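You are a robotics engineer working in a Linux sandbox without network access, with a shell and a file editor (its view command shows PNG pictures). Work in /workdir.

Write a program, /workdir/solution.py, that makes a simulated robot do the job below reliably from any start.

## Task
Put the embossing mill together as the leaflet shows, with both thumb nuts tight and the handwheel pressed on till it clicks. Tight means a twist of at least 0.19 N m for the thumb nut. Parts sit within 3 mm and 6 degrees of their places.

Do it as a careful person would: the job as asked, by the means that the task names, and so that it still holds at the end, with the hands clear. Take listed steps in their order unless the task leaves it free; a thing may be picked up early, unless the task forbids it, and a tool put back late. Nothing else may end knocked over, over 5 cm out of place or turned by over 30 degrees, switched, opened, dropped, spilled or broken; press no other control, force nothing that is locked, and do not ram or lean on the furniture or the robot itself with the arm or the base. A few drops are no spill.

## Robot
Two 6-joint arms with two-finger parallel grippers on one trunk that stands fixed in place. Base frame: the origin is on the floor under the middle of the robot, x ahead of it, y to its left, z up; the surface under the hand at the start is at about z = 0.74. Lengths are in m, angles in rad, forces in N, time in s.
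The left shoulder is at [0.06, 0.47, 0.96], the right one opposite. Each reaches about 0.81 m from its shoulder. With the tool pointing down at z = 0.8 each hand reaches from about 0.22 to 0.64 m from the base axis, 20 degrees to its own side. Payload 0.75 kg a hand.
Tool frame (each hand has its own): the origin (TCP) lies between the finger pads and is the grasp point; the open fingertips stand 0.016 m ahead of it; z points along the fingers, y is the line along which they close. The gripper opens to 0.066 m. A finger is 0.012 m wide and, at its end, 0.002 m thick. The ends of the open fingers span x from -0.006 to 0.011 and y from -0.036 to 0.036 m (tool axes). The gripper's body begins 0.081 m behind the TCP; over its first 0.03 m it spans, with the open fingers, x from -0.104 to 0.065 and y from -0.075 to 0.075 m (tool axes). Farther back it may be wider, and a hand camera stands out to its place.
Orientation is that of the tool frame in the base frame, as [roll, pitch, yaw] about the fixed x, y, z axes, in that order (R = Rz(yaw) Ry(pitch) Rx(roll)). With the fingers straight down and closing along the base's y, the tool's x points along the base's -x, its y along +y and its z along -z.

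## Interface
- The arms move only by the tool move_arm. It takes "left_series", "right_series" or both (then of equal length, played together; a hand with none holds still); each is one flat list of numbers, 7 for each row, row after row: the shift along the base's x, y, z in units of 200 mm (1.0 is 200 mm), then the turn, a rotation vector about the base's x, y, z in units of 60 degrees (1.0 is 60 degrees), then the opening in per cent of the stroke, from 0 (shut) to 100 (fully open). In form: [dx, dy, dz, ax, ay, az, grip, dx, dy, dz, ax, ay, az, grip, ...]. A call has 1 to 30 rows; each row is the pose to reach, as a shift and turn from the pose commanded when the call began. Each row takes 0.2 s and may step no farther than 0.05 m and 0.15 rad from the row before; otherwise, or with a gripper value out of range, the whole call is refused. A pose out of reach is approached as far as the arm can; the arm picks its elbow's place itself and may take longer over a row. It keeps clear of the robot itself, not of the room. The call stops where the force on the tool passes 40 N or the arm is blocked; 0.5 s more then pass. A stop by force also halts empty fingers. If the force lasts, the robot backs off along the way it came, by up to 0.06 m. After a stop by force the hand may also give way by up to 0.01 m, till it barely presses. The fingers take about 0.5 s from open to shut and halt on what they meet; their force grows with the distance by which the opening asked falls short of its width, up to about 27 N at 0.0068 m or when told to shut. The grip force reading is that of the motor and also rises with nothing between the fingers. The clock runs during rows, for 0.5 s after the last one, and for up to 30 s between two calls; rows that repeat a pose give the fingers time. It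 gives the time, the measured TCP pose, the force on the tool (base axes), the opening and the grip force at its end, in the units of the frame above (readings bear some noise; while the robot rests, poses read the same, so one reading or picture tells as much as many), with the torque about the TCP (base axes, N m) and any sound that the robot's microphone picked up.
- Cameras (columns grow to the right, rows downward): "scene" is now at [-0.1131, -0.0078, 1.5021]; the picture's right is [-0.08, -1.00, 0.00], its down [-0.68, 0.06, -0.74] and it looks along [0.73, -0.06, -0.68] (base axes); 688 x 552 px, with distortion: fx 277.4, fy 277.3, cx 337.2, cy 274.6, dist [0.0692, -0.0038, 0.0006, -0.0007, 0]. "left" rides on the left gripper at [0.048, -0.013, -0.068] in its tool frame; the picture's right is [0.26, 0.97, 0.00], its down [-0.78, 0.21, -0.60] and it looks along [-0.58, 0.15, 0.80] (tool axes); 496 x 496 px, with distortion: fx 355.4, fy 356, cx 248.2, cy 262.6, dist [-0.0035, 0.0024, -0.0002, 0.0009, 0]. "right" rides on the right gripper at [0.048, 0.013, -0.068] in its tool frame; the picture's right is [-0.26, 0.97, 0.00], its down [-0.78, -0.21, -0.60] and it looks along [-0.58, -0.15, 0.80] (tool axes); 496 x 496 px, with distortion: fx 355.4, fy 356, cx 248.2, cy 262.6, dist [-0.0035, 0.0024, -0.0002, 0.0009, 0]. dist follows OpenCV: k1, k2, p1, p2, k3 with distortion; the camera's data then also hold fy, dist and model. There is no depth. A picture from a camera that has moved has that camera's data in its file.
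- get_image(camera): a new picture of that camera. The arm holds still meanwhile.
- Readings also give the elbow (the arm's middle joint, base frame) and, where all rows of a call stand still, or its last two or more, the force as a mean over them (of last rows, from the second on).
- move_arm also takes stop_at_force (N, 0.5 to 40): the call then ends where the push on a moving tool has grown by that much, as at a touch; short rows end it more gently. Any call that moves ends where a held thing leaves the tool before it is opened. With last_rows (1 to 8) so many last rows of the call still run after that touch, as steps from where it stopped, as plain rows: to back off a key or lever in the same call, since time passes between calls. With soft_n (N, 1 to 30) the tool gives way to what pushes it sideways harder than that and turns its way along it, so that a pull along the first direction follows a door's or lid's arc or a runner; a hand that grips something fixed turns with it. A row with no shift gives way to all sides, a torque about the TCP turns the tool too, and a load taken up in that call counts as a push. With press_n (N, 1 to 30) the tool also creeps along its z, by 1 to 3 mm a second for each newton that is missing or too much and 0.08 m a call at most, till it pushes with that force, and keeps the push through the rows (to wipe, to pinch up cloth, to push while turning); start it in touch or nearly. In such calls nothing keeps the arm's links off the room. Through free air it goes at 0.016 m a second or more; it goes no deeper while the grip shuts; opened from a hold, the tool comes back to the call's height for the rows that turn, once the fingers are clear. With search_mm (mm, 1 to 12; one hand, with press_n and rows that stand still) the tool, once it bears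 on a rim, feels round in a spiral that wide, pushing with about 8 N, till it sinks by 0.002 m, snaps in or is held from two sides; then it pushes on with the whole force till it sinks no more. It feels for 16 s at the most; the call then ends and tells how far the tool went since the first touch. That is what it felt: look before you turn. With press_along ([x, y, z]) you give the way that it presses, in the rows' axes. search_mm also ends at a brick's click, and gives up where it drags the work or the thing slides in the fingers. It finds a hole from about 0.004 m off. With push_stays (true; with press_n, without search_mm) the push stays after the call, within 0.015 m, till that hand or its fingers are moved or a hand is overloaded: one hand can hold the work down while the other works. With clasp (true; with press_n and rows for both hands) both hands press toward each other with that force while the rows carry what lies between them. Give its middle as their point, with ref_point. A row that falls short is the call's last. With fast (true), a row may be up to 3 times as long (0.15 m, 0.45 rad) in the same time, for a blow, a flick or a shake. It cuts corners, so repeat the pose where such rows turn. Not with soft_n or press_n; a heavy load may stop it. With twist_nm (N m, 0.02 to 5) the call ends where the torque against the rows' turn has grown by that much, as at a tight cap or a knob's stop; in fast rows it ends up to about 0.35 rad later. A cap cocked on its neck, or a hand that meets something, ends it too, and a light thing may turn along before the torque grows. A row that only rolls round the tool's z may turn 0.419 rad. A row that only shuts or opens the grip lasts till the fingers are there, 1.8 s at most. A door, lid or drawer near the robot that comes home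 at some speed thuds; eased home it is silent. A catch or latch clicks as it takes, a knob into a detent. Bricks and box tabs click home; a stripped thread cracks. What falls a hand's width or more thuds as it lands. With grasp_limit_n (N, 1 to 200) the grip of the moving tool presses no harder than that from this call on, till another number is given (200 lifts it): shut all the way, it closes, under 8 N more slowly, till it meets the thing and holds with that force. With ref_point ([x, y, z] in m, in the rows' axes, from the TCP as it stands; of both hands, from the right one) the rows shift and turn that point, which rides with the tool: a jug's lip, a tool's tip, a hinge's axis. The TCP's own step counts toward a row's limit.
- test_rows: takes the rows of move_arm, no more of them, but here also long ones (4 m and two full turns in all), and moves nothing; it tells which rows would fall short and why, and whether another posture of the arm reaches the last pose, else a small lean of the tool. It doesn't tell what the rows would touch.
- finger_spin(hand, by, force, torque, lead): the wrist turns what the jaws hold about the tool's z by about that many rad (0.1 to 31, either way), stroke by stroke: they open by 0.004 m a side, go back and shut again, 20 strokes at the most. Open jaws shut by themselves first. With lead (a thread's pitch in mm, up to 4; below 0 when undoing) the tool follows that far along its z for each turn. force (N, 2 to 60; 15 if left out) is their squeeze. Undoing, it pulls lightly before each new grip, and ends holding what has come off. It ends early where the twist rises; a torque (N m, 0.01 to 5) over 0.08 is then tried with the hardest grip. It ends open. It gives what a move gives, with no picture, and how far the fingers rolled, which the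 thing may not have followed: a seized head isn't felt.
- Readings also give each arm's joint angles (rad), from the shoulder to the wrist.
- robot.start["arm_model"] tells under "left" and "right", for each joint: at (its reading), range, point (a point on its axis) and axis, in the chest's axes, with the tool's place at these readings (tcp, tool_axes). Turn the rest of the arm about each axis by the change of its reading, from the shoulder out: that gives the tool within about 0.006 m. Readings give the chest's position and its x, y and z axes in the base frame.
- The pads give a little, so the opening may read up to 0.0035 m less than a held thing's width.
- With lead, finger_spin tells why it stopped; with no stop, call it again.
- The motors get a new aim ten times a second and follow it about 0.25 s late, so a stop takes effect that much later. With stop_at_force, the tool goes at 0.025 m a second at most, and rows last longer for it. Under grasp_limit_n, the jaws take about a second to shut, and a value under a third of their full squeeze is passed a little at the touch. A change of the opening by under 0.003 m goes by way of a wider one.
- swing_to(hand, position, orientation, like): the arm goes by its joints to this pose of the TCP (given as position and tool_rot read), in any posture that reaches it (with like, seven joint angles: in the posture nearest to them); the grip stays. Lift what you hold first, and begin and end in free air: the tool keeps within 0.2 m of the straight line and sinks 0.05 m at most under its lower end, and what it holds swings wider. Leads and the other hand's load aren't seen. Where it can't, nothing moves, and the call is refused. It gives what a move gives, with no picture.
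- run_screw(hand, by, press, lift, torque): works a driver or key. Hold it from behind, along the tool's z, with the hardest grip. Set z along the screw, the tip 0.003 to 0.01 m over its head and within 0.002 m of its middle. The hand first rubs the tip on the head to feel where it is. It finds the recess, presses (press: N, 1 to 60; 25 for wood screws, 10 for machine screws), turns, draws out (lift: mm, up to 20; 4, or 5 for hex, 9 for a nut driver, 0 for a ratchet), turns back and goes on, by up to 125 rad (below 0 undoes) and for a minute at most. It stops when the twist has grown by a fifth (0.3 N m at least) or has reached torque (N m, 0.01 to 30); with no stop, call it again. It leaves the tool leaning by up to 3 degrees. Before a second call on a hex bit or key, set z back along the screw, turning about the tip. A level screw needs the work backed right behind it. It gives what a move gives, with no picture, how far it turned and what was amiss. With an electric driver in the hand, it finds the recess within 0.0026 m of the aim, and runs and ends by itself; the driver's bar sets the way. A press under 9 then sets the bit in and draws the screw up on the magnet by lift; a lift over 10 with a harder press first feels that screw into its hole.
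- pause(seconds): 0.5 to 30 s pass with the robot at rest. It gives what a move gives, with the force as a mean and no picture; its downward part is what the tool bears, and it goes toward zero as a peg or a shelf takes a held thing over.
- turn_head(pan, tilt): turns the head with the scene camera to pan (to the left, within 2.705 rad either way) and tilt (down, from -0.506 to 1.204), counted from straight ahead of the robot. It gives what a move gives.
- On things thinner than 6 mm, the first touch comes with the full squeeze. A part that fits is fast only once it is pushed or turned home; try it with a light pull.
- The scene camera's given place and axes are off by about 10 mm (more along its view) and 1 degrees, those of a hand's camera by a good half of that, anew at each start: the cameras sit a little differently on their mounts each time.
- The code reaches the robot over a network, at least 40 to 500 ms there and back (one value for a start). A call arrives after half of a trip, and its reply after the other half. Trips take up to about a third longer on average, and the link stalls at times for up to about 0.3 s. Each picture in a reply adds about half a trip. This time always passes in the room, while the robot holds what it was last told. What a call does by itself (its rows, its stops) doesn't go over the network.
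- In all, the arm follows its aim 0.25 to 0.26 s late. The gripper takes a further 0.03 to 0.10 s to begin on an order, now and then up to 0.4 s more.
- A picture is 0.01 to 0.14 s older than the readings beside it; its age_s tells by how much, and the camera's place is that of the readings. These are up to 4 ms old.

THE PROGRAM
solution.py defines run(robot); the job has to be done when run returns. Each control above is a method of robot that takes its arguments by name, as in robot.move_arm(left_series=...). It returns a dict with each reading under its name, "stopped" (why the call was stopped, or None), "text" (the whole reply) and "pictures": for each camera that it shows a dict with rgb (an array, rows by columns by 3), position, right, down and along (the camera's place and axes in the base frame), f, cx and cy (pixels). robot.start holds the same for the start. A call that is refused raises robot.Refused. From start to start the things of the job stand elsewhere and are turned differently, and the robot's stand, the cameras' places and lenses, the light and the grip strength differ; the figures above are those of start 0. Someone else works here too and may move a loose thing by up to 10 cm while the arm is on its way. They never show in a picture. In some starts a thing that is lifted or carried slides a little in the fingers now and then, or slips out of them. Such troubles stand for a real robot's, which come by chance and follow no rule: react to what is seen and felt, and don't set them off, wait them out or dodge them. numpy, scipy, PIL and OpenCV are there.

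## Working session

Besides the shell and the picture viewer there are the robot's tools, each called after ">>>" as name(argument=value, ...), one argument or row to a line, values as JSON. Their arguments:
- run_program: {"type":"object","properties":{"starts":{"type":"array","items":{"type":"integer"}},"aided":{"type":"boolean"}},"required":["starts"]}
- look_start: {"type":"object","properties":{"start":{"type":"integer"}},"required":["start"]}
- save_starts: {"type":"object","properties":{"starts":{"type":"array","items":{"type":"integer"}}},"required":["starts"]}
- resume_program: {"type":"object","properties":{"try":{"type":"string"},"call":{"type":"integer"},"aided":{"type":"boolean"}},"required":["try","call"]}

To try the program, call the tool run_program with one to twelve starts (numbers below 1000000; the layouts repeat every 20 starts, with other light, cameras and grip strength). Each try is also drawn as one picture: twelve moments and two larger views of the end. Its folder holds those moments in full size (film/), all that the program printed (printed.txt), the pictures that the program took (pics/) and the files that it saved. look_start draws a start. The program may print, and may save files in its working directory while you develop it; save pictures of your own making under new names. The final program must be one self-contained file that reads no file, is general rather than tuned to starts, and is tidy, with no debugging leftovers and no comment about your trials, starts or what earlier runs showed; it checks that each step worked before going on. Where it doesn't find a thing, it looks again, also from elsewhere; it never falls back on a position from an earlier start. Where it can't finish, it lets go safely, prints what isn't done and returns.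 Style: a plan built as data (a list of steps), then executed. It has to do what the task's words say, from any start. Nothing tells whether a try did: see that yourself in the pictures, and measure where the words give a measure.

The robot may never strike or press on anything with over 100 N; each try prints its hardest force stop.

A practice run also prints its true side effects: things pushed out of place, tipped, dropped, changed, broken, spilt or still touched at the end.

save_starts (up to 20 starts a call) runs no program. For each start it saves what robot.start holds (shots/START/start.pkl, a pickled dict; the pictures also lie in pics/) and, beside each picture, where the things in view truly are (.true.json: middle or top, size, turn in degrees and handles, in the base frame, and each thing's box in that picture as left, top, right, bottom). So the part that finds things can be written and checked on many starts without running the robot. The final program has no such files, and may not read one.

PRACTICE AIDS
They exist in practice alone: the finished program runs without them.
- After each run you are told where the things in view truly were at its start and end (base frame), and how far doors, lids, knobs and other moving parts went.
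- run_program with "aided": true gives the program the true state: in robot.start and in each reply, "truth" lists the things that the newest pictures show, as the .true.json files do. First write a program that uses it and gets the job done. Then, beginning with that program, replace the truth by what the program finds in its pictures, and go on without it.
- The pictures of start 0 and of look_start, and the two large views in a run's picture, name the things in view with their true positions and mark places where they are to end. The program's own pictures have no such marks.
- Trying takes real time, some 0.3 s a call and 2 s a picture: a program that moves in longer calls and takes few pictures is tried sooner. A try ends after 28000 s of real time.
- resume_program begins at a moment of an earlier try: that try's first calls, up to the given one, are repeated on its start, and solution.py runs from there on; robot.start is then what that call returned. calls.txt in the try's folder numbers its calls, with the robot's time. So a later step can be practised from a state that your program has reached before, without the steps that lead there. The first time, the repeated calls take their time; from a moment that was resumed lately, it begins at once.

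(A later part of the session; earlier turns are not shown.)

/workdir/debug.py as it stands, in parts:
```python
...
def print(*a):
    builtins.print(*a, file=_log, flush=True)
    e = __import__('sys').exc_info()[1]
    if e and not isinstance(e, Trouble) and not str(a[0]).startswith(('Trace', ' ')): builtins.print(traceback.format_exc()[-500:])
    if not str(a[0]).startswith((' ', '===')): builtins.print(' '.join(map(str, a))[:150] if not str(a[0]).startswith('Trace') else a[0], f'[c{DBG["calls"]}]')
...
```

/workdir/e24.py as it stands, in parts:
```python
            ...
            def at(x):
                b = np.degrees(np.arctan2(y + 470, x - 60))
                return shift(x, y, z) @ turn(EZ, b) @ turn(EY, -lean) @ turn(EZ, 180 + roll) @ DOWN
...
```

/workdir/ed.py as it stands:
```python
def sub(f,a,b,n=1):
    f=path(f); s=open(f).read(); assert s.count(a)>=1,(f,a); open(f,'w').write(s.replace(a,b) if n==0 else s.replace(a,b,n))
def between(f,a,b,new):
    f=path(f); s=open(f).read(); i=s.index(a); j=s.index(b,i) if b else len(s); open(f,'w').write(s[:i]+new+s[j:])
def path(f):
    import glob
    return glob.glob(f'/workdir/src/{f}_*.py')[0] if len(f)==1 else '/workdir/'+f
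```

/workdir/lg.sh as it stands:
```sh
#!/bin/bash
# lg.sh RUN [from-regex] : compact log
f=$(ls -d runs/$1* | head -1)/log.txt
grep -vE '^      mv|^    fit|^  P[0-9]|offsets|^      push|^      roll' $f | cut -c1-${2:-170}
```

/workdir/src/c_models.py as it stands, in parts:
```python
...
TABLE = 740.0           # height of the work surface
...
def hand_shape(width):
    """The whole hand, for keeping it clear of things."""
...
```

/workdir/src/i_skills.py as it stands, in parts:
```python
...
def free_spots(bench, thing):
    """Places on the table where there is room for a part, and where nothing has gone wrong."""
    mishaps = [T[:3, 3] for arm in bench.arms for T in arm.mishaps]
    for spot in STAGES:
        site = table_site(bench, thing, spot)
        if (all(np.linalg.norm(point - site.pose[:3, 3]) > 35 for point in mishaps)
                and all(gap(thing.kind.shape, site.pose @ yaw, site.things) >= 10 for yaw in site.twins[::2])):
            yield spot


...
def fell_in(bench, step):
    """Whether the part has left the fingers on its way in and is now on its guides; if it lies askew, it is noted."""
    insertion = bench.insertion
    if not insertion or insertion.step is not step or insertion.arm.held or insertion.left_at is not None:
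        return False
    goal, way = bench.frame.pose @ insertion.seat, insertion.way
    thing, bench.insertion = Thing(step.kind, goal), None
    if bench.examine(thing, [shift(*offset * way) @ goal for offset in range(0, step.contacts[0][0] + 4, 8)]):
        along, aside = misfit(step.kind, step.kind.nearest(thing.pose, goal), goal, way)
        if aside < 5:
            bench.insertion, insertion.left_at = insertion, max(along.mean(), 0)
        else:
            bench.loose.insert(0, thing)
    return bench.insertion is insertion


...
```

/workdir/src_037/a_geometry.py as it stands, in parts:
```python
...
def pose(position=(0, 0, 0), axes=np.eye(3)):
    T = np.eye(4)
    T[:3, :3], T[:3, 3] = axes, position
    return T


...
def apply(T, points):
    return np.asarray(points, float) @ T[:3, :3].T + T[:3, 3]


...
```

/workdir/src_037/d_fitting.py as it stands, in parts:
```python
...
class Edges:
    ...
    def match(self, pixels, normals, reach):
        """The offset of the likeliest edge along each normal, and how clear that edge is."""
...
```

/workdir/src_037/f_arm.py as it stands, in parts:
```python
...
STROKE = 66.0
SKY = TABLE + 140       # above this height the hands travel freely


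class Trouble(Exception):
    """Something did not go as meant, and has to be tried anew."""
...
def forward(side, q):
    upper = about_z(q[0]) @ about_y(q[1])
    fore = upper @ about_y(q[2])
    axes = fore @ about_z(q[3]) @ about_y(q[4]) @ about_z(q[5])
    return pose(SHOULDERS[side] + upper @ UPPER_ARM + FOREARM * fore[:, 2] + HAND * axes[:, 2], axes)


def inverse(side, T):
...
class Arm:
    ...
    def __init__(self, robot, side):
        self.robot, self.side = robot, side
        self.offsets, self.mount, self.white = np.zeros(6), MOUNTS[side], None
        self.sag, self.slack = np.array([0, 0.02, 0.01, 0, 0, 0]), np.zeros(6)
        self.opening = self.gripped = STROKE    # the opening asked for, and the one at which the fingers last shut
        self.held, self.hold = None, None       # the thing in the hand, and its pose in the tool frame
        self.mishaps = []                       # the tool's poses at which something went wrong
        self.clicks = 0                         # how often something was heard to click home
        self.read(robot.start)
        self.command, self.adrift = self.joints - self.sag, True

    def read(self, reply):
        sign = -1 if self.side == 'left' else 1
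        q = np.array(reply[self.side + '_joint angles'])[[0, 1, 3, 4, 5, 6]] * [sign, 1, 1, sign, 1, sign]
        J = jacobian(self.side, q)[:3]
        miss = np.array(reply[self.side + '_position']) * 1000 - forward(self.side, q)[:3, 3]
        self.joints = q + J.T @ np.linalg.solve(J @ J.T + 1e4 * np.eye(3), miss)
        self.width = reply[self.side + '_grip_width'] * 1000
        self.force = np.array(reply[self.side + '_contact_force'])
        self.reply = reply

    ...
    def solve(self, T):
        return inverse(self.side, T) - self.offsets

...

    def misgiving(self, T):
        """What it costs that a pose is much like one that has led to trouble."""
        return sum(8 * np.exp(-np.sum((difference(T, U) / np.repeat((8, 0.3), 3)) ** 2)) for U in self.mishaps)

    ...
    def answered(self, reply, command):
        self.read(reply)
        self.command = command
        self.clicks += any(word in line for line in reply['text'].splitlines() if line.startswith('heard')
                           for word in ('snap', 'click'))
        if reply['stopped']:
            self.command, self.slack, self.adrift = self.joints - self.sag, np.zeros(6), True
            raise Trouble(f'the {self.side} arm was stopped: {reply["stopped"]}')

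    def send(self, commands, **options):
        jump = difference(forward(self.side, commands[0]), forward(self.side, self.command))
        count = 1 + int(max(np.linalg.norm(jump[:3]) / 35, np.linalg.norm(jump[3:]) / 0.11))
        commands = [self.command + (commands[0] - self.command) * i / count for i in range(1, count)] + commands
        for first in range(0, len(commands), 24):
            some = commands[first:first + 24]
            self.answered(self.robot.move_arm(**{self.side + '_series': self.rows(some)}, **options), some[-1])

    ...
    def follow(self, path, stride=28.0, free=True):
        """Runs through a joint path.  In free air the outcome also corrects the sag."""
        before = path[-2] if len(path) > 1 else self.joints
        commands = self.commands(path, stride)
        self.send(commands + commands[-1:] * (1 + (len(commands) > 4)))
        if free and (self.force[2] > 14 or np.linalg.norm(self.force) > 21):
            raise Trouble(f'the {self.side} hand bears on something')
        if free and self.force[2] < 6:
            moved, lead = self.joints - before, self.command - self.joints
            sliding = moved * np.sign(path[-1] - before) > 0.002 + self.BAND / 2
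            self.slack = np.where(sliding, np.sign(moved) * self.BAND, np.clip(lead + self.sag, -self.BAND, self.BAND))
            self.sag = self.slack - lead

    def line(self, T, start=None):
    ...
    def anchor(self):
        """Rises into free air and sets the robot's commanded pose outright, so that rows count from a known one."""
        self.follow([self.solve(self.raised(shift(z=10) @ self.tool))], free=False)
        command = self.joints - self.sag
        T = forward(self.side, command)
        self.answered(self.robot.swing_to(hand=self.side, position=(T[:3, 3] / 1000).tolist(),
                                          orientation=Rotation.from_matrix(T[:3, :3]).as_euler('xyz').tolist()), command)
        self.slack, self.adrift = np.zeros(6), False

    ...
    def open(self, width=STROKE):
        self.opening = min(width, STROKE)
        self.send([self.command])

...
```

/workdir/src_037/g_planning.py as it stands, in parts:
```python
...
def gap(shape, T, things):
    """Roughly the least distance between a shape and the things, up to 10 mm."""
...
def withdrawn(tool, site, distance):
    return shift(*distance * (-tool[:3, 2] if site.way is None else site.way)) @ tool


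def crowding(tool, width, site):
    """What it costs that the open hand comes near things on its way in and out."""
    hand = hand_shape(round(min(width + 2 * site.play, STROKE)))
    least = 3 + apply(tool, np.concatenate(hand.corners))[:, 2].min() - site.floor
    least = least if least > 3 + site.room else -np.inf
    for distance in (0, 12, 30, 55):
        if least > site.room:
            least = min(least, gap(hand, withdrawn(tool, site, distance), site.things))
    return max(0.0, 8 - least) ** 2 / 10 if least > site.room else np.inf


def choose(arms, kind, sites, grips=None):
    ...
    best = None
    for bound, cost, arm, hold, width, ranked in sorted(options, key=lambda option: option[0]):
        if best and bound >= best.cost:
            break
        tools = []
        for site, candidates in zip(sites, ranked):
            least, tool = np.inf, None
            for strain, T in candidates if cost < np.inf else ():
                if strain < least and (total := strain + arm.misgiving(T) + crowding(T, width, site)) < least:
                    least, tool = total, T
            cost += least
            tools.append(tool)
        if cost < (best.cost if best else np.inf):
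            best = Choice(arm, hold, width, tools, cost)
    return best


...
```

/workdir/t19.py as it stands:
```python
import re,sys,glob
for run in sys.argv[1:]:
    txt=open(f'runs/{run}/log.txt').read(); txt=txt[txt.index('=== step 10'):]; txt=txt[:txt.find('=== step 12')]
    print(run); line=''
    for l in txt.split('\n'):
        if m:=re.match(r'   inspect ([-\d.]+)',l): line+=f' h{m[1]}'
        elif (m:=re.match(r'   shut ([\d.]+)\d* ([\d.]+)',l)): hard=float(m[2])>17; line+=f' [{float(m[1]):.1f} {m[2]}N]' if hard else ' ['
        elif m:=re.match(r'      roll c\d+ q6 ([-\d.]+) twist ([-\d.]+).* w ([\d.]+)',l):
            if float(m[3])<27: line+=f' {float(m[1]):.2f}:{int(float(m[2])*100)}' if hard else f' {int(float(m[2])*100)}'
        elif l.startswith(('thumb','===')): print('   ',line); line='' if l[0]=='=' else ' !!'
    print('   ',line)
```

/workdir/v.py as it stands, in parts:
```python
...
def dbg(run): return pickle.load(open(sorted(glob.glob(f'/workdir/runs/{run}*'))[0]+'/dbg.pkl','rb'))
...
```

```bash
cd /workdir; python3 - <<'E'
import glob,re
import numpy as np
ab={};pr={}
errs=[]
for d in sorted(glob.glob('runs/038*')):
    for part in open(d+'/log.txt').read().split('=== step ')[3:]:
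        n=int(part.split()[0]); 
        ab.setdefault(n,[]).append(re.findall(r'fit_all ([\d.]+)',part.split('ABSENT')[0])[-1])
        if 'INJECTED' in part: pr.setdefault(n,[]).append(re.findall(r'fit_all ([\d.]+)',part.split('INJECTED')[1])[0])
for n in ab: print(n,'absent',ab[n],'present',pr.get(n))
for d in sorted(glob.glob('runs/03[67]*')):
    for l in open(d+'/log.txt'):
        if m:=re.match(r'      mv [lr] c\d+ err \[([^\]]*)\]',l):
            e=np.array(m[1].split(),float); errs.append((np.linalg.norm(e[:3]),np.linalg.norm(e[3:])))
print(np.percentile(errs,[50,90,99,99.9,100],axis=0))
E
python3 t19.py 038_start9 038_start12 038_start26| cut -c1-420; ./lg.sh 038_start12 | sed -n '/step 14/,$p'; ./lg.sh 038_start26 | sed -n '/step 12/,/step 13/p'
```

```text
2 absent ['0.19', '0.18', '0.18', '0.20'] present ['0.69', '0.65', '0.62', '0.69']
3 absent ['0.22', '0.26', '0.22', '0.31'] present ['0.63', '0.59', '0.61', '0.64']
4 absent ['0.26', '0.25', '0.28', '0.28'] present ['0.64', '0.50', '0.62', '0.70']
5 absent ['0.24', '0.17', '0.27', '0.26'] present ['0.70', '0.62', '0.68', '0.68']
6 absent ['0.31', '0.31', '0.49', '0.47'] present ['0.52', '0.52', '0.51', '0.55']
7 absent ['0.24', '0.23', '0.31', '0.30'] present ['0.57', '0.55', '0.57', '0.62']
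8 absent ['0.40', '0.34', '0.43', '0.44'] present ['0.79', '0.79', '0.78', '0.73']
9 absent ['0.38', '0.35', '0.24', '0.39'] present ['0.78', '0.70', '0.76', '0.79']
10 absent ['0.15', '0.20', '0.24', '0.25'] present ['0.81', '0.80', '0.81', '0.81']
11 absent ['0.26', '0.23', '0.20', '0.25'] present ['0.76', '0.68', '0.78']
12 absent ['0.29', '0.27', '0.34'] present ['0.87', '0.83', '0.87']
13 absent ['0.29', '0.19', '0.18'] present ['0.89', '0.88', '0.91']
14 absent ['0.28', '0.30', '0.29'] present ['0.74', '0.72', '0.74']
[[ 1.93082884  0.34957117]
 [ 5.55885058  0.80096159]
 [ 9.72454719  1.48813524]
 [13.607012    1.86507438]
 [17.34581794  2.13908859]]
038_start9
    
     [22.3 32.9N] [23.4 32.6N] [22.2 33.2N]
     !! h4.5 [ 2 h5.1 [ 0 h5.0 [ 3 h3.8 [ 3
     !! h2.6 [ 2 h2.4 [ 2 h1.1 [21.9 32.9N] -2.50:6 -2.26:6 -2.00:5 -1.76:9 -1.50:3 -1.25:2 -1.01:4 -0.75:3 -0.50:1 -0.26:6 -0.01:1 0.25:1 0.49:7 0.74:6 0.99:9 1.24:6 1.49:4 1.75:0 2.00:1 2.24:10 2.48:15 2.71:28 h0.5 [23.8 32.3N] 0.11:11 0.14:6 0.27:-1 0.35:37 h-0.7
     [22.9 33.0N] [24.0 32.8N]
     !! h5.2 [ 3 h5.4 [ 5 h4.6 [ 5 h3.8 [ 7 h2.8 [ 4 h2.0 [ 7 h1.2 [23.6 32.8N] -2.51:4 -2.26:7 -2.01:4 -1.76:3 -1.50:6 -1.26:6 -1.01:5 -0.76:5 -0.51:5 -0.26:1 -0.01:3 0.24:3 0.49:4 0.74:6 0.99:3 1.24:6 1.49:6 1.74:11 1.97:20 h-0.2 [23.9 32.8N] 0.09:17 0.12:20 0.16:13 0.20:14 0.23:7 0.36:-3 0.44:25 0.47:30 h-0.4
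038_start12
    
     [22.6 33.2N] [23.6 32.8N]
     !! [23.8 32.9N] [ 5 h6.1 [ 4 h5.3 [ 7 h4.5 [ 7 h3.6 [ 1 h2.6 [ 4 h1.9 [ 0 h0.9 [22.2 32.7N] -2.50:3 -2.25:5 -2.00:5 -1.75:5 -1.50:1 -1.26:2 -1.01:6 -0.76:8 -0.51:6 -0.27:12 -0.03:28 h-0.2 [22.2 33.0N] 0.06:32 h0.1
     [23.2 33.0N] [23.4 33.2N]
     !! h5.1 [ 7 h4.6 [ 1 h4.6 [ 0 h4.0 [ 5 h3.1 [ 4 h2.3 [ 1 h1.2 [22.3 32.5N] -2.51:6 -2.26:5 -2.00:4 -1.76:-1 -1.51:4 -1.26:4 -1.01:4 -0.76:5 -0.51:6 -0.26:6 -0.01:3 0.24:4 0.49:8 0.74:6 0.99:4 1.24:6 1.49:5 1.74:10 1.98:15 2.21:34 h0.0 [23.0 33.1N] 0.07:34 h-0.3
038_start26
    
     [22.0 32.6N] [23.7 33.1N]
     !! h4.7 [ 7 h5.3 [ 7 h4.4 [ 7 h3.7 [ 1 h2.8 [ 6 h2.0 [ 3 h1.5 [22.3 32.4N] -2.50:5 -2.26:10 -2.01:8 -1.76:5 -1.51:1 -1.26:7 -1.00:3 -0.76:5 -0.50:4 -0.26:5 -0.01:1 0.24:5 0.49:4 0.74:3 0.99:7 1.24:3 1.49:3 1.75:5 1.99:15 2.22:24 h0.4 [23.0 32.7N] 0.08:26 0.11:31 h-0.2
     [23.4 33.2N] [24.0 32.9N]
     !! h5.5 [ -1 h5.5 [ 2 h4.7 [ 4 h3.9 [ 4 h3.1 [ 5 h2.3 [ 4 h1.3 [22.3 33.3N] -2.51:4 -2.27:5 -2.01:10 -1.76:10 -1.51:4 -1.26:6 -1.01:7 -0.76:8 -0.51:2 -0.26:5 -0.01:7 0.24:5 0.49:3 0.74:1 0.99:3 1.23:8 1.49:1 1.74:4 2.00:2 2.24:10 2.48:7 2.73:11 h0.4 [22.3 32.9N] -2.54:31 h0.1 [23.6 33.2N] 0.08:31 h-0.7
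=== step 14 handwheel: call 1358, t 2296.6, 1780 s real, 238 s cpu
   fit_all 0.28
   examine handwheel False at [364.63 -76.33 818.08] up [-0.11  0.    0.99]
ABSENT handwheel False along -8.1 aside 11.0
 pick handwheel at [ 622.5  -381.09  774.68] by right cost 1.3 grip [11.51  0.    9.45] leans [10, 14]
   shut 50.8 32.9
   => along 33.60 (33.8) aside 6.58 off [33.6   0.35  6.42  0.3  -0.26 -0.44]
   => along 19.19 (19.3) aside 0.25 off [19.19 -0.07  0.19 -0.1  -0.1   0.25]
   => along 26.09 (26.2) aside 3.80 off [26.09  1.62 -3.38 -0.16  0.15 -0.29]
   => along 19.14 (19.2) aside 1.18 off [19.14 -0.94  0.65  0.08  0.21 -0.17]
   => along 19.09 (19.2) aside 1.09 off [19.09 -0.63 -0.9   0.07 -0.13  0.27]
   => along 24.74 (24.8) aside 0.83 off [24.74 -0.19  0.81  0.14  0.26  0.21]
   => along 21.16 (21.2) aside 1.49 off [21.16 -0.4  -1.44  0.   -0.11 -0.07]
   => along 19.75 (19.8) aside 0.57 off [19.75  0.09 -0.45  0.35 -0.06 -0.19]
INJECT at 7.33747504071292
handwheel: INJECTED slip
   fit_all 0.74
   examine handwheel True at [365.49 -90.87 809.62] up [-0.13 -0.18  0.98]
   inspect 7.5 (10.1) score 0.69 frame [325.6  -17.57] -62.0
   shut 51.0 33.2
handwheel: the handwheel has not clicked
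   inspect 3.0 (3.7) score 0.46 frame [325.44 -16.27] -61.7
   shut 50.7 33.0
   reply move_arm ['heard: snap'] None
   inspect -0.5 (-0.3) score 0.68 frame [325.29 -16.53] -61.5
The mill is put together.
END 1527 calls, 255 pictures, 2024 s real, 255 s cpu
=== step 12 feed table by the studs: call 1029, t 2329.9, 1564 s real, 190 s cpu
   fit_all 0.27
   examine feed table False at [348.16   2.28 799.59] up [-0.01 -0.03  1.  ]
ABSENT feed table by the studs False along 7.6 aside 20.4
 pick feed table at [506.43 256.07 757.64] by left cost 3.5 grip [ 0.   -7.43 17.07] leans [15, 15]
   shut 57.0 33.2
   => along 30.47 (30.7) aside 2.34 off [ 1.92 -0.26 30.47  0.01 -0.49  1.07]
   => along 11.31 (11.4) aside 2.59 off [-1.27 -2.06 11.31 -0.18  0.24 -0.5 ]
   => along 11.02 (11.2) aside 2.09 off [ 1.94 -0.45 11.02 -0.05 -0.49 -0.32]
   => along 12.13 (12.2) aside 0.17 off [-0.09  0.12 12.13  0.04  0.1  -0.08]
   feel_in (6, 7) False in 26 steps, F [-0.5  2.3  8.8]
   => along 12.43 (12.6) aside 1.47 off [-1.42 -0.22 12.43 -0.09  0.48  0.17]
   => along 13.88 (14.0) aside 2.25 off [ 1.88  1.02 13.88 -0.25 -0.08  0.3 ]
   => along 10.57 (10.7) aside 0.32 off [-0.17  0.23 10.57  0.24 -0.    0.15]
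   feel_in (6, 8) False in 26 steps, F [-2.6  5.1  7.2]
   => along 14.71 (15.2) aside 2.77 off [-2.63  0.68 14.71 -0.62  1.12 -0.29]
   => along 9.30 (9.4) aside 0.74 off [-0.68  0.3   9.3  -0.33  0.26 -0.01]
   feel_in (6, 10) False in 26 steps, F [-0.9  3.2  8.1]
   => along 16.55 (16.7) aside 0.74 off [-0.6   0.36 16.55 -0.14  0.24  0.13]
   => along 11.67 (11.8) aside 0.25 off [ 0.03 -0.03 11.67  0.08 -0.38  0.5 ]
   feel_in (6, 12) True in 16 steps, F [-1.4 -0.3  4.2]
INJECT at 0.7455248828031179
feed table by the studs: INJECTED slip
   fit_all 0.83
   examine feed table True at [356.93  20.81 791.29] up [-0.01  0.    1.  ]
   inspect 0.3 (0.4) score 0.84 frame [316.44  -9.81] -53.0
=== step 13 feed table by the dowels: call 1214, t 2606.6, 1891 s real, 206 s cpu
```

```bash
cd /workdir; cat > p2.py <<'E'
from ed import *
sub('f','''SKY = TABLE + 140       # above this height the hands travel freely
''','''SKY = TABLE + 140       # above this height the hands travel freely
DECK = (202, 818)       # the robot's own deck, with a margin: its front edge and its height
''')
sub('f','''        self.robot, self.side = robot, side
''','''        self.robot, self.side = robot, side
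        self.signs = np.array([-1, 1, 1, -1, 1, -1]) if side == 'left' else np.ones(6)
''')
sub('f','''        sign = -1 if self.side == 'left' else 1
        q = np.array(reply[self.side + '_joint angles'])[[0, 1, 3, 4, 5, 6]] * [sign, 1, 1, sign, 1, sign]
''','''        q = np.delete(reply[self.side + '_joint angles'], 2) * self.signs
''')
sub('f','''    def misgiving(self, T):''','''    def meets_deck(self, T):
        points = apply(forward(self.side, self.solve(T)), np.concatenate(hand_shape(round(STROKE)).corners))
        return (points[:, ::2] < DECK).all(1).any()

    def misgiving(self, T):''')
between('f',"        if reply['stopped']:","    def send(",'''        if reply['stopped'] or 'out of reach' in reply['text']:
            self.give_up(reply['stopped'] or 'the pose is out of reach')

    def give_up(self, why):
        """Ends a move after which the robot's commanded pose is not known."""
        self.command, self.slack, self.adrift = self.joints - self.sag, np.zeros(6), True
        raise Trouble(f'the {self.side} arm: {why}')

''')
sub('f','''        if free and self.force[2] < 6:
''','''        if free and np.linalg.norm((self.at(path[-1]) - self.tool)[:3, 3]) > 28:
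            self.give_up('it has not come where it was sent')
        if free and self.force[2] < 6:
''')
sub('f',"            self.sag = self.slack - lead\n","            self.sag = np.clip(self.slack - lead, -0.06, 0.06)\n")
between('f',"        command = self.joints - self.sag\n        T = forward","        self.slack, self.adrift = np.zeros(6), False",'''        T = forward(self.side, self.joints - self.sag)
        command = inverse(self.side, T)
        reply = self.robot.swing_to(hand=self.side, position=(T[:3, 3] / 1000).tolist(),
                                    orientation=Rotation.from_matrix(T[:3, :3]).as_euler('xyz').tolist(),
                                    like=np.insert(command * self.signs, 2, 0).tolist())
        self.answered(reply, command)
''')
sub('g','''def crowding(tool, width, site):''','''def crowding(arm, tool, width, site):''')
sub('g','''        if least > site.room:
            least = min(least, gap(hand, withdrawn(tool, site, distance), site.things))
''','''        if least > site.room:
            T = withdrawn(tool, site, distance)
            least = -np.inf if arm.meets_deck(T) else min(least, gap(hand, T, site.things))
''')
sub('g',"crowding(T, width, site))","crowding(arm, T, width, site))")
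sub('i',"np.linalg.norm(point - site.pose[:3, 3]) > 35","np.linalg.norm((point - site.pose[:3, 3]) * [1, 1, 0.35]) > 35")
sub('i','''        if aside < 5:
            bench.insertion, insertion.left_at = insertion, max(along.mean(), 0)
        else:
''','''        if along.mean() > -6 and aside < 5:
            bench.insertion, insertion.left_at = insertion, max(along.mean(), 0)
        elif along.mean() > -6:
''')
E
python3 p2.py; cat t21.py; python3 - <<'E'
from v import *
s=[]
for d in sorted(glob.glob('/workdir/runs/03[67]*')):
    D=pickle.load(open(d+'/dbg.pkl','rb'))
    s+=[r[2]-r[3] for r in D['log'] if np.linalg.norm(r[4])<10]
print(np.percentile(s,[0.1,1,50,99,99.9],axis=0).round(3))
E
```

```text
from v import *
D=dbg('036_start15'); rng=np.random.default_rng(int(sys.argv[1]))
steps=[int(x) for x in sys.argv[3].split(',')] if len(sys.argv)>3 else range(2,15)
for n in range(int(sys.argv[2])):
    F=shift(325+rng.uniform(-16,16),-10+rng.uniform(-16,16),TABLE)@turn(EZ,rng.uniform(-90,-50))
    offs=[rng.normal([0,-5,13,0,0,0],[15,4,8,42,33,35])/1000 for _ in range(2)]
    moves=[shift(rng.uniform(-12,12),rng.uniform(-30,30))for _ in range(2)]
    out=f'{F[:2,3].round()} {heading(F):.0f}:'; t0=time.time()
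    for i in steps:
        b=restore(D['states'][i]); b.frame.pose=F; step=PLAN[i]
        for a,o in zip(b.arms,offs): a.offsets=o; a.mishaps=[]
        for t in b.loose: t.pose=moves[int(t.pose[1,3]>0)]@t.pose
        s=''
        for hop in range(4):
            things=[t for t in b.loose if t.kind is step.kind]
            r=best_route(b,things,target_site(b,step))
            if r is None: s+='FAIL'; break
            thing,ch,direct=r; s+=ch.arm.side[0]
            if direct: s+='%.0f'%ch.cost; break
            T=ch.tools[1]@inv(ch.grip); thing.pose=T; s+='(%d,%d)'%tuple(T[:2,3].round())
        out+=f' {i}:{s}'
    print(out,'%.0fs'%(time.time()-t0),flush=True)
[[-0.03 -0.01 -0.02 -0.02 -0.04 -0.04]
 [-0.01 -0.   -0.01 -0.01 -0.01 -0.03]
 [-0.    0.02  0.01 -0.    0.   -0.  ]
 [ 0.01  0.05  0.03  0.01  0.02  0.01]
 [ 0.01  0.06  0.04  0.02  0.02  0.02]]
```

```bash
cd /workdir; ls; wc -l src/*; cat mk.py; cat t21.py
```

```text
base.py
bb.pkl
col.pkl
debug.py
dev.py
e1.py
e20.py
e21.py
e22.py
e23.py
e24.py
ed.py
ex1.py
fi.sh
flip.pkl
fr.pkl
kin0.py
lg.sh
mk.py
mont.py
mount.pkl
o1.txt
o2.txt
p1.py
p2.py
pics
pm.py
runs
shots
small.pkl
solution.py
src
src_030
src_034
src_036
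src_037
start0
t.py
t10.py
t11.py
t12.py
t13.py
t14.py
t15.py
t16.py
t17.py
t18.py
t19.py
t2.py
t20.py
t21.py
t22.py
t23.py
t24.py
t25.py
t26.py
t27.py
t3.py
t4.py
t5.py
t6.py
t7.py
t8.py
t9.py
tab.py
v.py
   92 src/a_geometry.py
  134 src/b_solids.py
  240 src/c_models.py
  217 src/d_fitting.py
  134 src/e_finding.py
  274 src/f_arm.py
  128 src/g_planning.py
  264 src/h_job.py
  544 src/i_skills.py
   93 src/j_plan.py
 2120 total
# usage: mk.py final | mk.py [steps like 0-9,12] [run first] [exp.py]
import sys,glob,pickle,zlib,base64
src=''.join(open(f).read() for f in sorted(glob.glob('/workdir/src/*.py')))
a=sys.argv[1:]
if a[:1]!=['final']:
    exp=a.pop() if a and a[-1].endswith('.py') else None
    todo=[i for r in (a[0] if a else '0-99').split(',') for i in range(int(r.split('-')[0]),int(r.split('-')[-1])+1)]; saved=None
    if len(a)>1:
        d=glob.glob(f'/workdir/runs/{a[1]}*')[0]; s=pickle.load(open(d+'/dbg.pkl','rb'))['states'][int(a[2])]
        saved=base64.b64encode(zlib.compress(pickle.dumps(s))).decode(); print('resume',d,'call',s['calls'])
    if exp: src+=open('/workdir/'+exp).read()+f'\nPLAN[{todo[-1]}].actions=(experiment,)\n'
    src+=open('/workdir/debug.py').read()+f'\nRESUME={(todo,saved)!r}\n'
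compile(src,'s','exec'); open('/workdir/solution.py','w').write(src)
from v import *
D=dbg('036_start15'); rng=np.random.default_rng(int(sys.argv[1]))
steps=[int(x) for x in sys.argv[3].split(',')] if len(sys.argv)>3 else range(2,15)
for n in range(int(sys.argv[2])):
    F=shift(325+rng.uniform(-16,16),-10+rng.uniform(-16,16),TABLE)@turn(EZ,rng.uniform(-90,-50))
    offs=[rng.normal([0,-5,13,0,0,0],[15,4,8,42,33,35])/1000 for _ in range(2)]
    moves=[shift(rng.uniform(-12,12),rng.uniform(-30,30))for _ in range(2)]
    out=f'{F[:2,3].round()} {heading(F):.0f}:'; t0=time.time()
    for i in steps:
        b=restore(D['states'][i]); b.frame.pose=F; step=PLAN[i]
        for a,o in zip(b.arms,offs): a.offsets=o; a.mishaps=[]
        for t in b.loose: t.pose=moves[int(t.pose[1,3]>0)]@t.pose
        s=''
        for hop in range(4):
            things=[t for t in b.loose if t.kind is step.kind]
            r=best_route(b,things,target_site(b,step))
            if r is None: s+='FAIL'; break
            thing,ch,direct=r; s+=ch.arm.side[0]
            if direct: s+='%.0f'%ch.cost; break
            T=ch.tools[1]@inv(ch.grip); thing.pose=T; s+='(%d,%d)'%tuple(T[:2,3].round())
        out+=f' {i}:{s}'
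    print(out,'%.0fs'%(time.time()-t0),flush=True)
```

```bash
cd /workdir; cat src/a_geometry.py src/f_arm.py
```

```text
"""Puts the embossing mill together with two arms and their hand cameras.

All lengths are in mm, poses are 4x4 matrices.  Parts are found by fitting small
solid models to the edges in the pictures; every move near a part is steered by
such a fit.
"""
from collections import Counter
from dataclasses import dataclass, field, replace
from functools import cache, cached_property
from itertools import combinations

import cv2
import numpy as np
from scipy.optimize import least_squares
from scipy.spatial.transform import Rotation

# ---------------------------------------------------------------- geometry

EX, EY, EZ = np.eye(3)


def unit(v):
    v = np.asarray(v, float)
    return v / (np.linalg.norm(v, axis=-1, keepdims=True) + 1e-12)


def rotation(vector):
    return Rotation.from_rotvec(vector).as_matrix()


def rotvec(matrix):
    return Rotation.from_matrix(matrix[:3, :3]).as_rotvec()


def pose(position=(0, 0, 0), axes=np.eye(3)):
    T = np.eye(4)
    T[:3, :3], T[:3, 3] = axes, position
    return T


def shift(x=0.0, y=0.0, z=0.0):
    return pose((x, y, z))


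def turn(axis, degrees):
    return pose(axes=rotation(np.radians(degrees) * np.asarray(axis, float)))


def inv(T):
    return pose(-T[:3, :3].T @ T[:3, 3], T[:3, :3].T)


def apply(T, points):
    return np.asarray(points, float) @ T[:3, :3].T + T[:3, 3]


def nudged(T, twist):
    """T shifted by twist[:3] and turned about its own origin by twist[3:]."""
    return pose(T[:3, 3] + twist[:3], rotation(twist[3:]) @ T[:3, :3])


def difference(A, B):
    """The twist that takes B to A."""
    return np.r_[A[:3, 3] - B[:3, 3], rotvec(A[:3, :3] @ B[:3, :3].T)]


def angle(a, b):
    return float(np.degrees(np.arccos(np.clip(unit(a) @ unit(b), -1, 1))))


def heading(T):
    return float(np.degrees(np.arctan2(T[1, 0], T[0, 0])))


def wrapped(degrees, period=360.0):
    return (degrees + period / 2) % period - period / 2


def spread(mm, degrees, axes=np.eye(3)):
    """Covariance of a twist, from standard deviations along and about the given axes."""
    sd = np.r_[np.broadcast_to(mm, 3), np.radians(np.broadcast_to(degrees, 3))]
    B = np.kron(np.eye(2), axes[:3, :3]) * sd
    return B @ B.T


def carried(cov, origin, point):
    """Covariance of a twist about origin, as a twist about another point."""
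    A = np.eye(6)
    A[:3, 3:] = np.cross(np.eye(3), np.asarray(point) - origin).T
    return A @ cov @ A.T


# ---------------------------------------------------------------- the arms

SHOULDERS = {'left': np.array([60.0, 470.0, 960.0]), 'right': np.array([60.0, -470.0, 960.0])}
UPPER_ARM, FOREARM, HAND = np.array([59.6, 0.0, 300.0]), 300.0, 199.8
LOWER = np.array([-2.9, -1.7, 0.5, -2.2, 0.3, -2.97])       # the joint ranges that are used
UPPER = np.array([2.9, 1.18, 3.0, 2.2, 2.13, 2.97])
MOUNTS = {'left': pose((47.7, -12.4, -68.2), rotation((-0.5439, -0.4185, 1.264))),
          'right': pose((47.6, 12.7, -67.1), rotation((-0.4483, -0.5822, 1.7591)))}
DOWN = turn(EY, 180)
STROKE = 66.0
SKY = TABLE + 140       # above this height the hands travel freely
DECK = (202, 818)       # the robot's own deck, with a margin: its front edge and its height


class Trouble(Exception):
    """Something did not go as meant, and has to be tried anew."""


class Lost(Trouble):
    """A part is not where it was put, so that its step has to begin again."""


def about_y(a):
    return np.array([[np.cos(a), 0, np.sin(a)], [0, 1, 0], [-np.sin(a), 0, np.cos(a)]])


def about_z(a):
    return np.array([[np.cos(a), -np.sin(a), 0], [np.sin(a), np.cos(a), 0], [0, 0, 1]])


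def forward(side, q):
    upper = about_z(q[0]) @ about_y(q[1])
    fore = upper @ about_y(q[2])
    axes = fore @ about_z(q[3]) @ about_y(q[4]) @ about_z(q[5])
    return pose(SHOULDERS[side] + upper @ UPPER_ARM + FOREARM * fore[:, 2] + HAND * axes[:, 2], axes)


def inverse(side, T):
    wrist = T[:3, 3] - HAND * T[:3, 2] - SHOULDERS[side]
    upper, crook = np.linalg.norm(UPPER_ARM), np.arctan2(UPPER_ARM[0], UPPER_ARM[2])
    bend = np.arccos(np.clip((wrist @ wrist - upper ** 2 - FOREARM ** 2) / (2 * upper * FOREARM), -1, 1))
    pan = np.arctan2(wrist[1], wrist[0])
    lift = (np.arctan2(np.hypot(*wrist[:2]), wrist[2])
            - np.arctan2(FOREARM * np.sin(bend), upper + FOREARM * np.cos(bend)))
    M = (about_z(pan) @ about_y(lift + bend)).T @ T[:3, :3]
    return np.array([pan, lift - crook, bend + crook, np.arctan2(M[1, 2], M[0, 2]),
                     np.arccos(np.clip(M[2, 2], -1, 1)), np.arctan2(M[2, 1], -M[2, 0])])


def jacobian(side, q):
    T = forward(side, q)
    return np.array([difference(forward(side, q + 1e-5 * e), T) for e in np.eye(6)]).T * 1e5


class Arm:
    """One arm.  Joint angles are as read; the true ones differ by the offsets.

    A joint comes to rest sag beyond its command, and trails it by up to its friction band.
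    """

    BAND = np.array([2, 14, 4.5, 2.5, 2.5, 3]) * 1e-3

    def __init__(self, robot, side):
        self.robot, self.side = robot, side
        self.signs = np.array([-1, 1, 1, -1, 1, -1]) if side == 'left' else np.ones(6)
        self.offsets, self.mount, self.white = np.zeros(6), MOUNTS[side], None
        self.sag, self.slack = np.array([0, 0.02, 0.01, 0, 0, 0]), np.zeros(6)
        self.opening = self.gripped = STROKE    # the opening asked for, and the one at which the fingers last shut
        self.held, self.hold = None, None       # the thing in the hand, and its pose in the tool frame
        self.mishaps = []                       # the tool's poses at which something went wrong
        self.clicks = 0                         # how often something was heard to click home
        self.read(robot.start)
        self.command, self.adrift = self.joints - self.sag, True

    def read(self, reply):
        q = np.delete(reply[self.side + '_joint angles'], 2) * self.signs
        J = jacobian(self.side, q)[:3]
        miss = np.array(reply[self.side + '_position']) * 1000 - forward(self.side, q)[:3, 3]
        self.joints = q + J.T @ np.linalg.solve(J @ J.T + 1e4 * np.eye(3), miss)
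        self.width = reply[self.side + '_grip_width'] * 1000
        self.force = np.array(reply[self.side + '_contact_force'])
        self.reply = reply

    def at(self, q):
        return forward(self.side, q + self.offsets)

    @property
    def tool(self):
        return self.at(self.joints)

    def solve(self, T):
        return inverse(self.side, T) - self.offsets

    def strain(self, T):
        """What a pose costs: nothing in mid range, and infinitely much out of reach."""
        q = self.solve(T)
        margin = np.minimum(q - LOWER, UPPER - q)
        if margin.min() < 0 or q[2] + self.offsets[2] < LOWER[2]:
            return np.inf
        return float((np.maximum(0, 1 - margin / [0.3, 0.2, 0.45, 1.5, 0.5, 0.4]) ** 2).sum() * 4)

    def meets_deck(self, T):
        points = apply(forward(self.side, self.solve(T)), np.concatenate(hand_shape(round(STROKE)).corners))
        return (points[:, ::2] < DECK).all(1).any()

    def misgiving(self, T):
        """What it costs that a pose is much like one that has led to trouble."""
        return sum(8 * np.exp(-np.sum((difference(T, U) / np.repeat((8, 0.3), 3)) ** 2)) for U in self.mishaps)

    def picture(self):
        data = self.robot.get_image(camera=self.side)['pictures'][self.side]
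        fingers = [(finger_shape(round(self.width, 1), 0.8), self.tool)]
        return Picture(data, self.tool @ self.mount, fingers, self.white)

    # -- moving

    def rows(self, commands):
        start = forward(self.side, self.command)
        twists = [difference(forward(self.side, q), start) for q in commands]
        return [float(v) for t in twists for v in (*t[:3] / 200, *t[3:] / np.radians(60), 100 * self.opening / STROKE)]

    def answered(self, reply, command):
        self.read(reply)
        self.command = command
        self.clicks += any(word in line for line in reply['text'].splitlines() if line.startswith('heard')
                           for word in ('snap', 'click'))
        if reply['stopped'] or 'out of reach' in reply['text']:
            self.give_up(reply['stopped'] or 'the pose is out of reach')

    def give_up(self, why):
        """Ends a move after which the robot's commanded pose is not known."""
        self.command, self.slack, self.adrift = self.joints - self.sag, np.zeros(6), True
        raise Trouble(f'the {self.side} arm: {why}')

    def send(self, commands, **options):
        jump = difference(forward(self.side, commands[0]), forward(self.side, self.command))
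        count = 1 + int(max(np.linalg.norm(jump[:3]) / 35, np.linalg.norm(jump[3:]) / 0.11))
        commands = [self.command + (commands[0] - self.command) * i / count for i in range(1, count)] + commands
        for first in range(0, len(commands), 24):
            some = commands[first:first + 24]
            self.answered(self.robot.move_arm(**{self.side + '_series': self.rows(some)}, **options), some[-1])

    def commands(self, path, stride):
        """Commands that lead through the joint path, in steps that make up for sag and friction."""
        q, commands = self.joints, []
        for target in path:
            turned = np.abs(target - q) @ [1, 1, 1, 1, 1, 1]
            between = [self.at(q + t * (target - q)) for t in np.linspace(0, 1, 2 + int(turned / 0.3))]
            steps = np.array([difference(A, B) for A, B in zip(between[1:], between)])
            count = int(np.ceil(len(steps) * max(np.linalg.norm(steps[:, :3], axis=1).max() / stride,
                                                 np.linalg.norm(steps[:, 3:], axis=1).max() / 0.09, 1e-3)))
            for i in range(1, count + 1):
                self.slack = np.clip(self.slack + 14 * (target - q) / count, -0.9 * self.BAND, 0.9 * self.BAND)
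                commands.append(q + (target - q) * i / count - self.sag + self.slack)
            q = target
        return commands

    def follow(self, path, stride=28.0, free=True):
        """Runs through a joint path.  In free air the outcome also corrects the sag."""
        before = path[-2] if len(path) > 1 else self.joints
        commands = self.commands(path, stride)
        self.send(commands + commands[-1:] * (1 + (len(commands) > 4)))
        if free and (self.force[2] > 14 or np.linalg.norm(self.force) > 21):
            raise Trouble(f'the {self.side} hand bears on something')
        if free and np.linalg.norm((self.at(path[-1]) - self.tool)[:3, 3]) > 28:
            self.give_up('it has not come where it was sent')
        if free and self.force[2] < 6:
            moved, lead = self.joints - before, self.command - self.joints
            sliding = moved * np.sign(path[-1] - before) > 0.002 + self.BAND / 2
            self.slack = np.where(sliding, np.sign(moved) * self.BAND, np.clip(lead + self.sag, -self.BAND, self.BAND))
            self.sag = np.clip(self.slack - lead, -0.06, 0.06)

    def line(self, T, start=None):
        """The joint path of a straight move."""
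        start = self.tool if start is None else start
        twist = difference(T, start)
        count = 1 + int(np.linalg.norm(twist[:3]) / 15)
        path = [self.solve(nudged(start, twist * i / count)) for i in range(1, count + 1)]
        if any(q[2] + self.offsets[2] < 0.3 or (q < LOWER - 0.2).any() or (q > UPPER + 0.07).any() for q in path):
            raise Trouble(f'the {self.side} arm cannot reach that far')
        return path

    def move(self, T, stride=20.0, free=True):
        self.follow(self.line(T), stride, free)

    def lowest(self, T, width=STROKE):
        points = [apply(T, np.concatenate(hand_shape(round(width)).corners))]
        if self.held:
            points.append(apply(T @ self.hold, self.held.kind.corners))
        return np.concatenate(points)[:, 2].min()

    def raised(self, T):
        """The pose lifted to travelling height, and drawn toward the shoulder if reach calls for it."""
        T = shift(z=max(0, SKY - self.lowest(T))) @ T
        inward = unit((SHOULDERS[self.side] - T[:3, 3]) * [1, 1, 0])
        for _ in range(30):
            if self.solve(T)[2] + min(self.offsets[2], 0) >= LOWER[2]:
                break
            T = shift(*5 * inward) @ T
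        return T

    def travel(self, T):
        """Goes to a pose by way of the free air above the bench."""
        if self.adrift:
            self.anchor()
        self.follow([self.solve(U) for U in (self.raised(self.tool), self.raised(T), T)])

    def anchor(self):
        """Rises into free air and sets the robot's commanded pose outright, so that rows count from a known one."""
        self.follow([self.solve(self.raised(shift(z=10) @ self.tool))], free=False)
        T = forward(self.side, self.joints - self.sag)
        command = inverse(self.side, T)
        reply = self.robot.swing_to(hand=self.side, position=(T[:3, 3] / 1000).tolist(),
                                    orientation=Rotation.from_matrix(T[:3, :3]).as_euler('xyz').tolist(),
                                    like=np.insert(command * self.signs, 2, 0).tolist())
        self.answered(reply, command)
        self.slack, self.adrift = np.zeros(6), False

    def settle(self, T, tolerance=0.4, loose=EZ, tries=5):
        """Brings the tool to a near pose in small steps; along the loose direction it may be farther off."""
        weight = np.zeros((6, 6))
        weight[:3, :3], weight[3:, 3:] = np.eye(3) - 0.72 * np.outer(loose, loose), 35 * np.eye(3)
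        for _ in range(tries):
            miss = weight @ difference(T, self.tool)
            if np.linalg.norm(miss) < tolerance:
                break
            if np.linalg.norm(miss) > 2.5:
                self.move(T, stride=8.0)
                continue
            J = weight @ jacobian(self.side, self.joints + self.offsets)
            step = np.linalg.solve(J.T @ J + np.diag((1800 * self.BAND) ** 2 * 10), J.T @ miss)
            self.follow([self.joints + step * (np.abs(step) > 0.0003)])

    def push(self, vector):
        """Shifts the command, whether the tool can follow or not."""
        self.send([inverse(self.side, shift(*vector) @ forward(self.side, self.command))])

    def creep(self, T, tolerance):
        """Shifts the command step by step, till the tool has come to a near place."""
        for _ in range(8):
            miss = (T - self.tool)[:3, 3]
            if np.linalg.norm(miss) > tolerance:
                self.push(0.7 * miss / max(1, np.linalg.norm(miss) / 3))

    def roll(self, angle):
        """Turns the hand about the line between its pads, till the last joint stands at that angle."""
        start, change = forward(self.side, self.command), angle - self.command[5]
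        count = 1 + int(abs(change) / 0.4)
        rows = [float(v) for i in [*range(1, count + 1), count]
                for v in (0, 0, 0, *start[:3, 2] * change * i / count / np.radians(60), 100 * self.opening / STROKE)]
        reply = self.robot.move_arm(**{self.side + '_series': rows}, ref_point=(PAD * start[:3, 0] / 1000).tolist())
        self.answered(reply, inverse(self.side, start @ about(PAD * EX, EZ, np.degrees(change))))

    @property
    def twist(self):
        """The torque with which the tool turns things about its axis, in N m."""
        return -np.array(self.reply[self.side + '_wrist_torque']) @ self.tool[:3, 2]

    def relax(self):
        """Stops pushing: commands the place where the arm is."""
        self.slack = np.zeros(6)
        count = 2 + int(np.abs(self.joints - self.sag - self.command).max() / 0.02)
        self.send([self.command + t * (self.joints - self.sag - self.command) for t in np.linspace(0, 1, count)[1:]])

    def open(self, width=STROKE):
        self.opening = min(width, STROKE)
        self.send([self.command])

    def shut(self, limit=200):
        self.opening = 0.0
        self.send([self.command], grasp_limit_n=limit)
        self.gripped = self.width
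```

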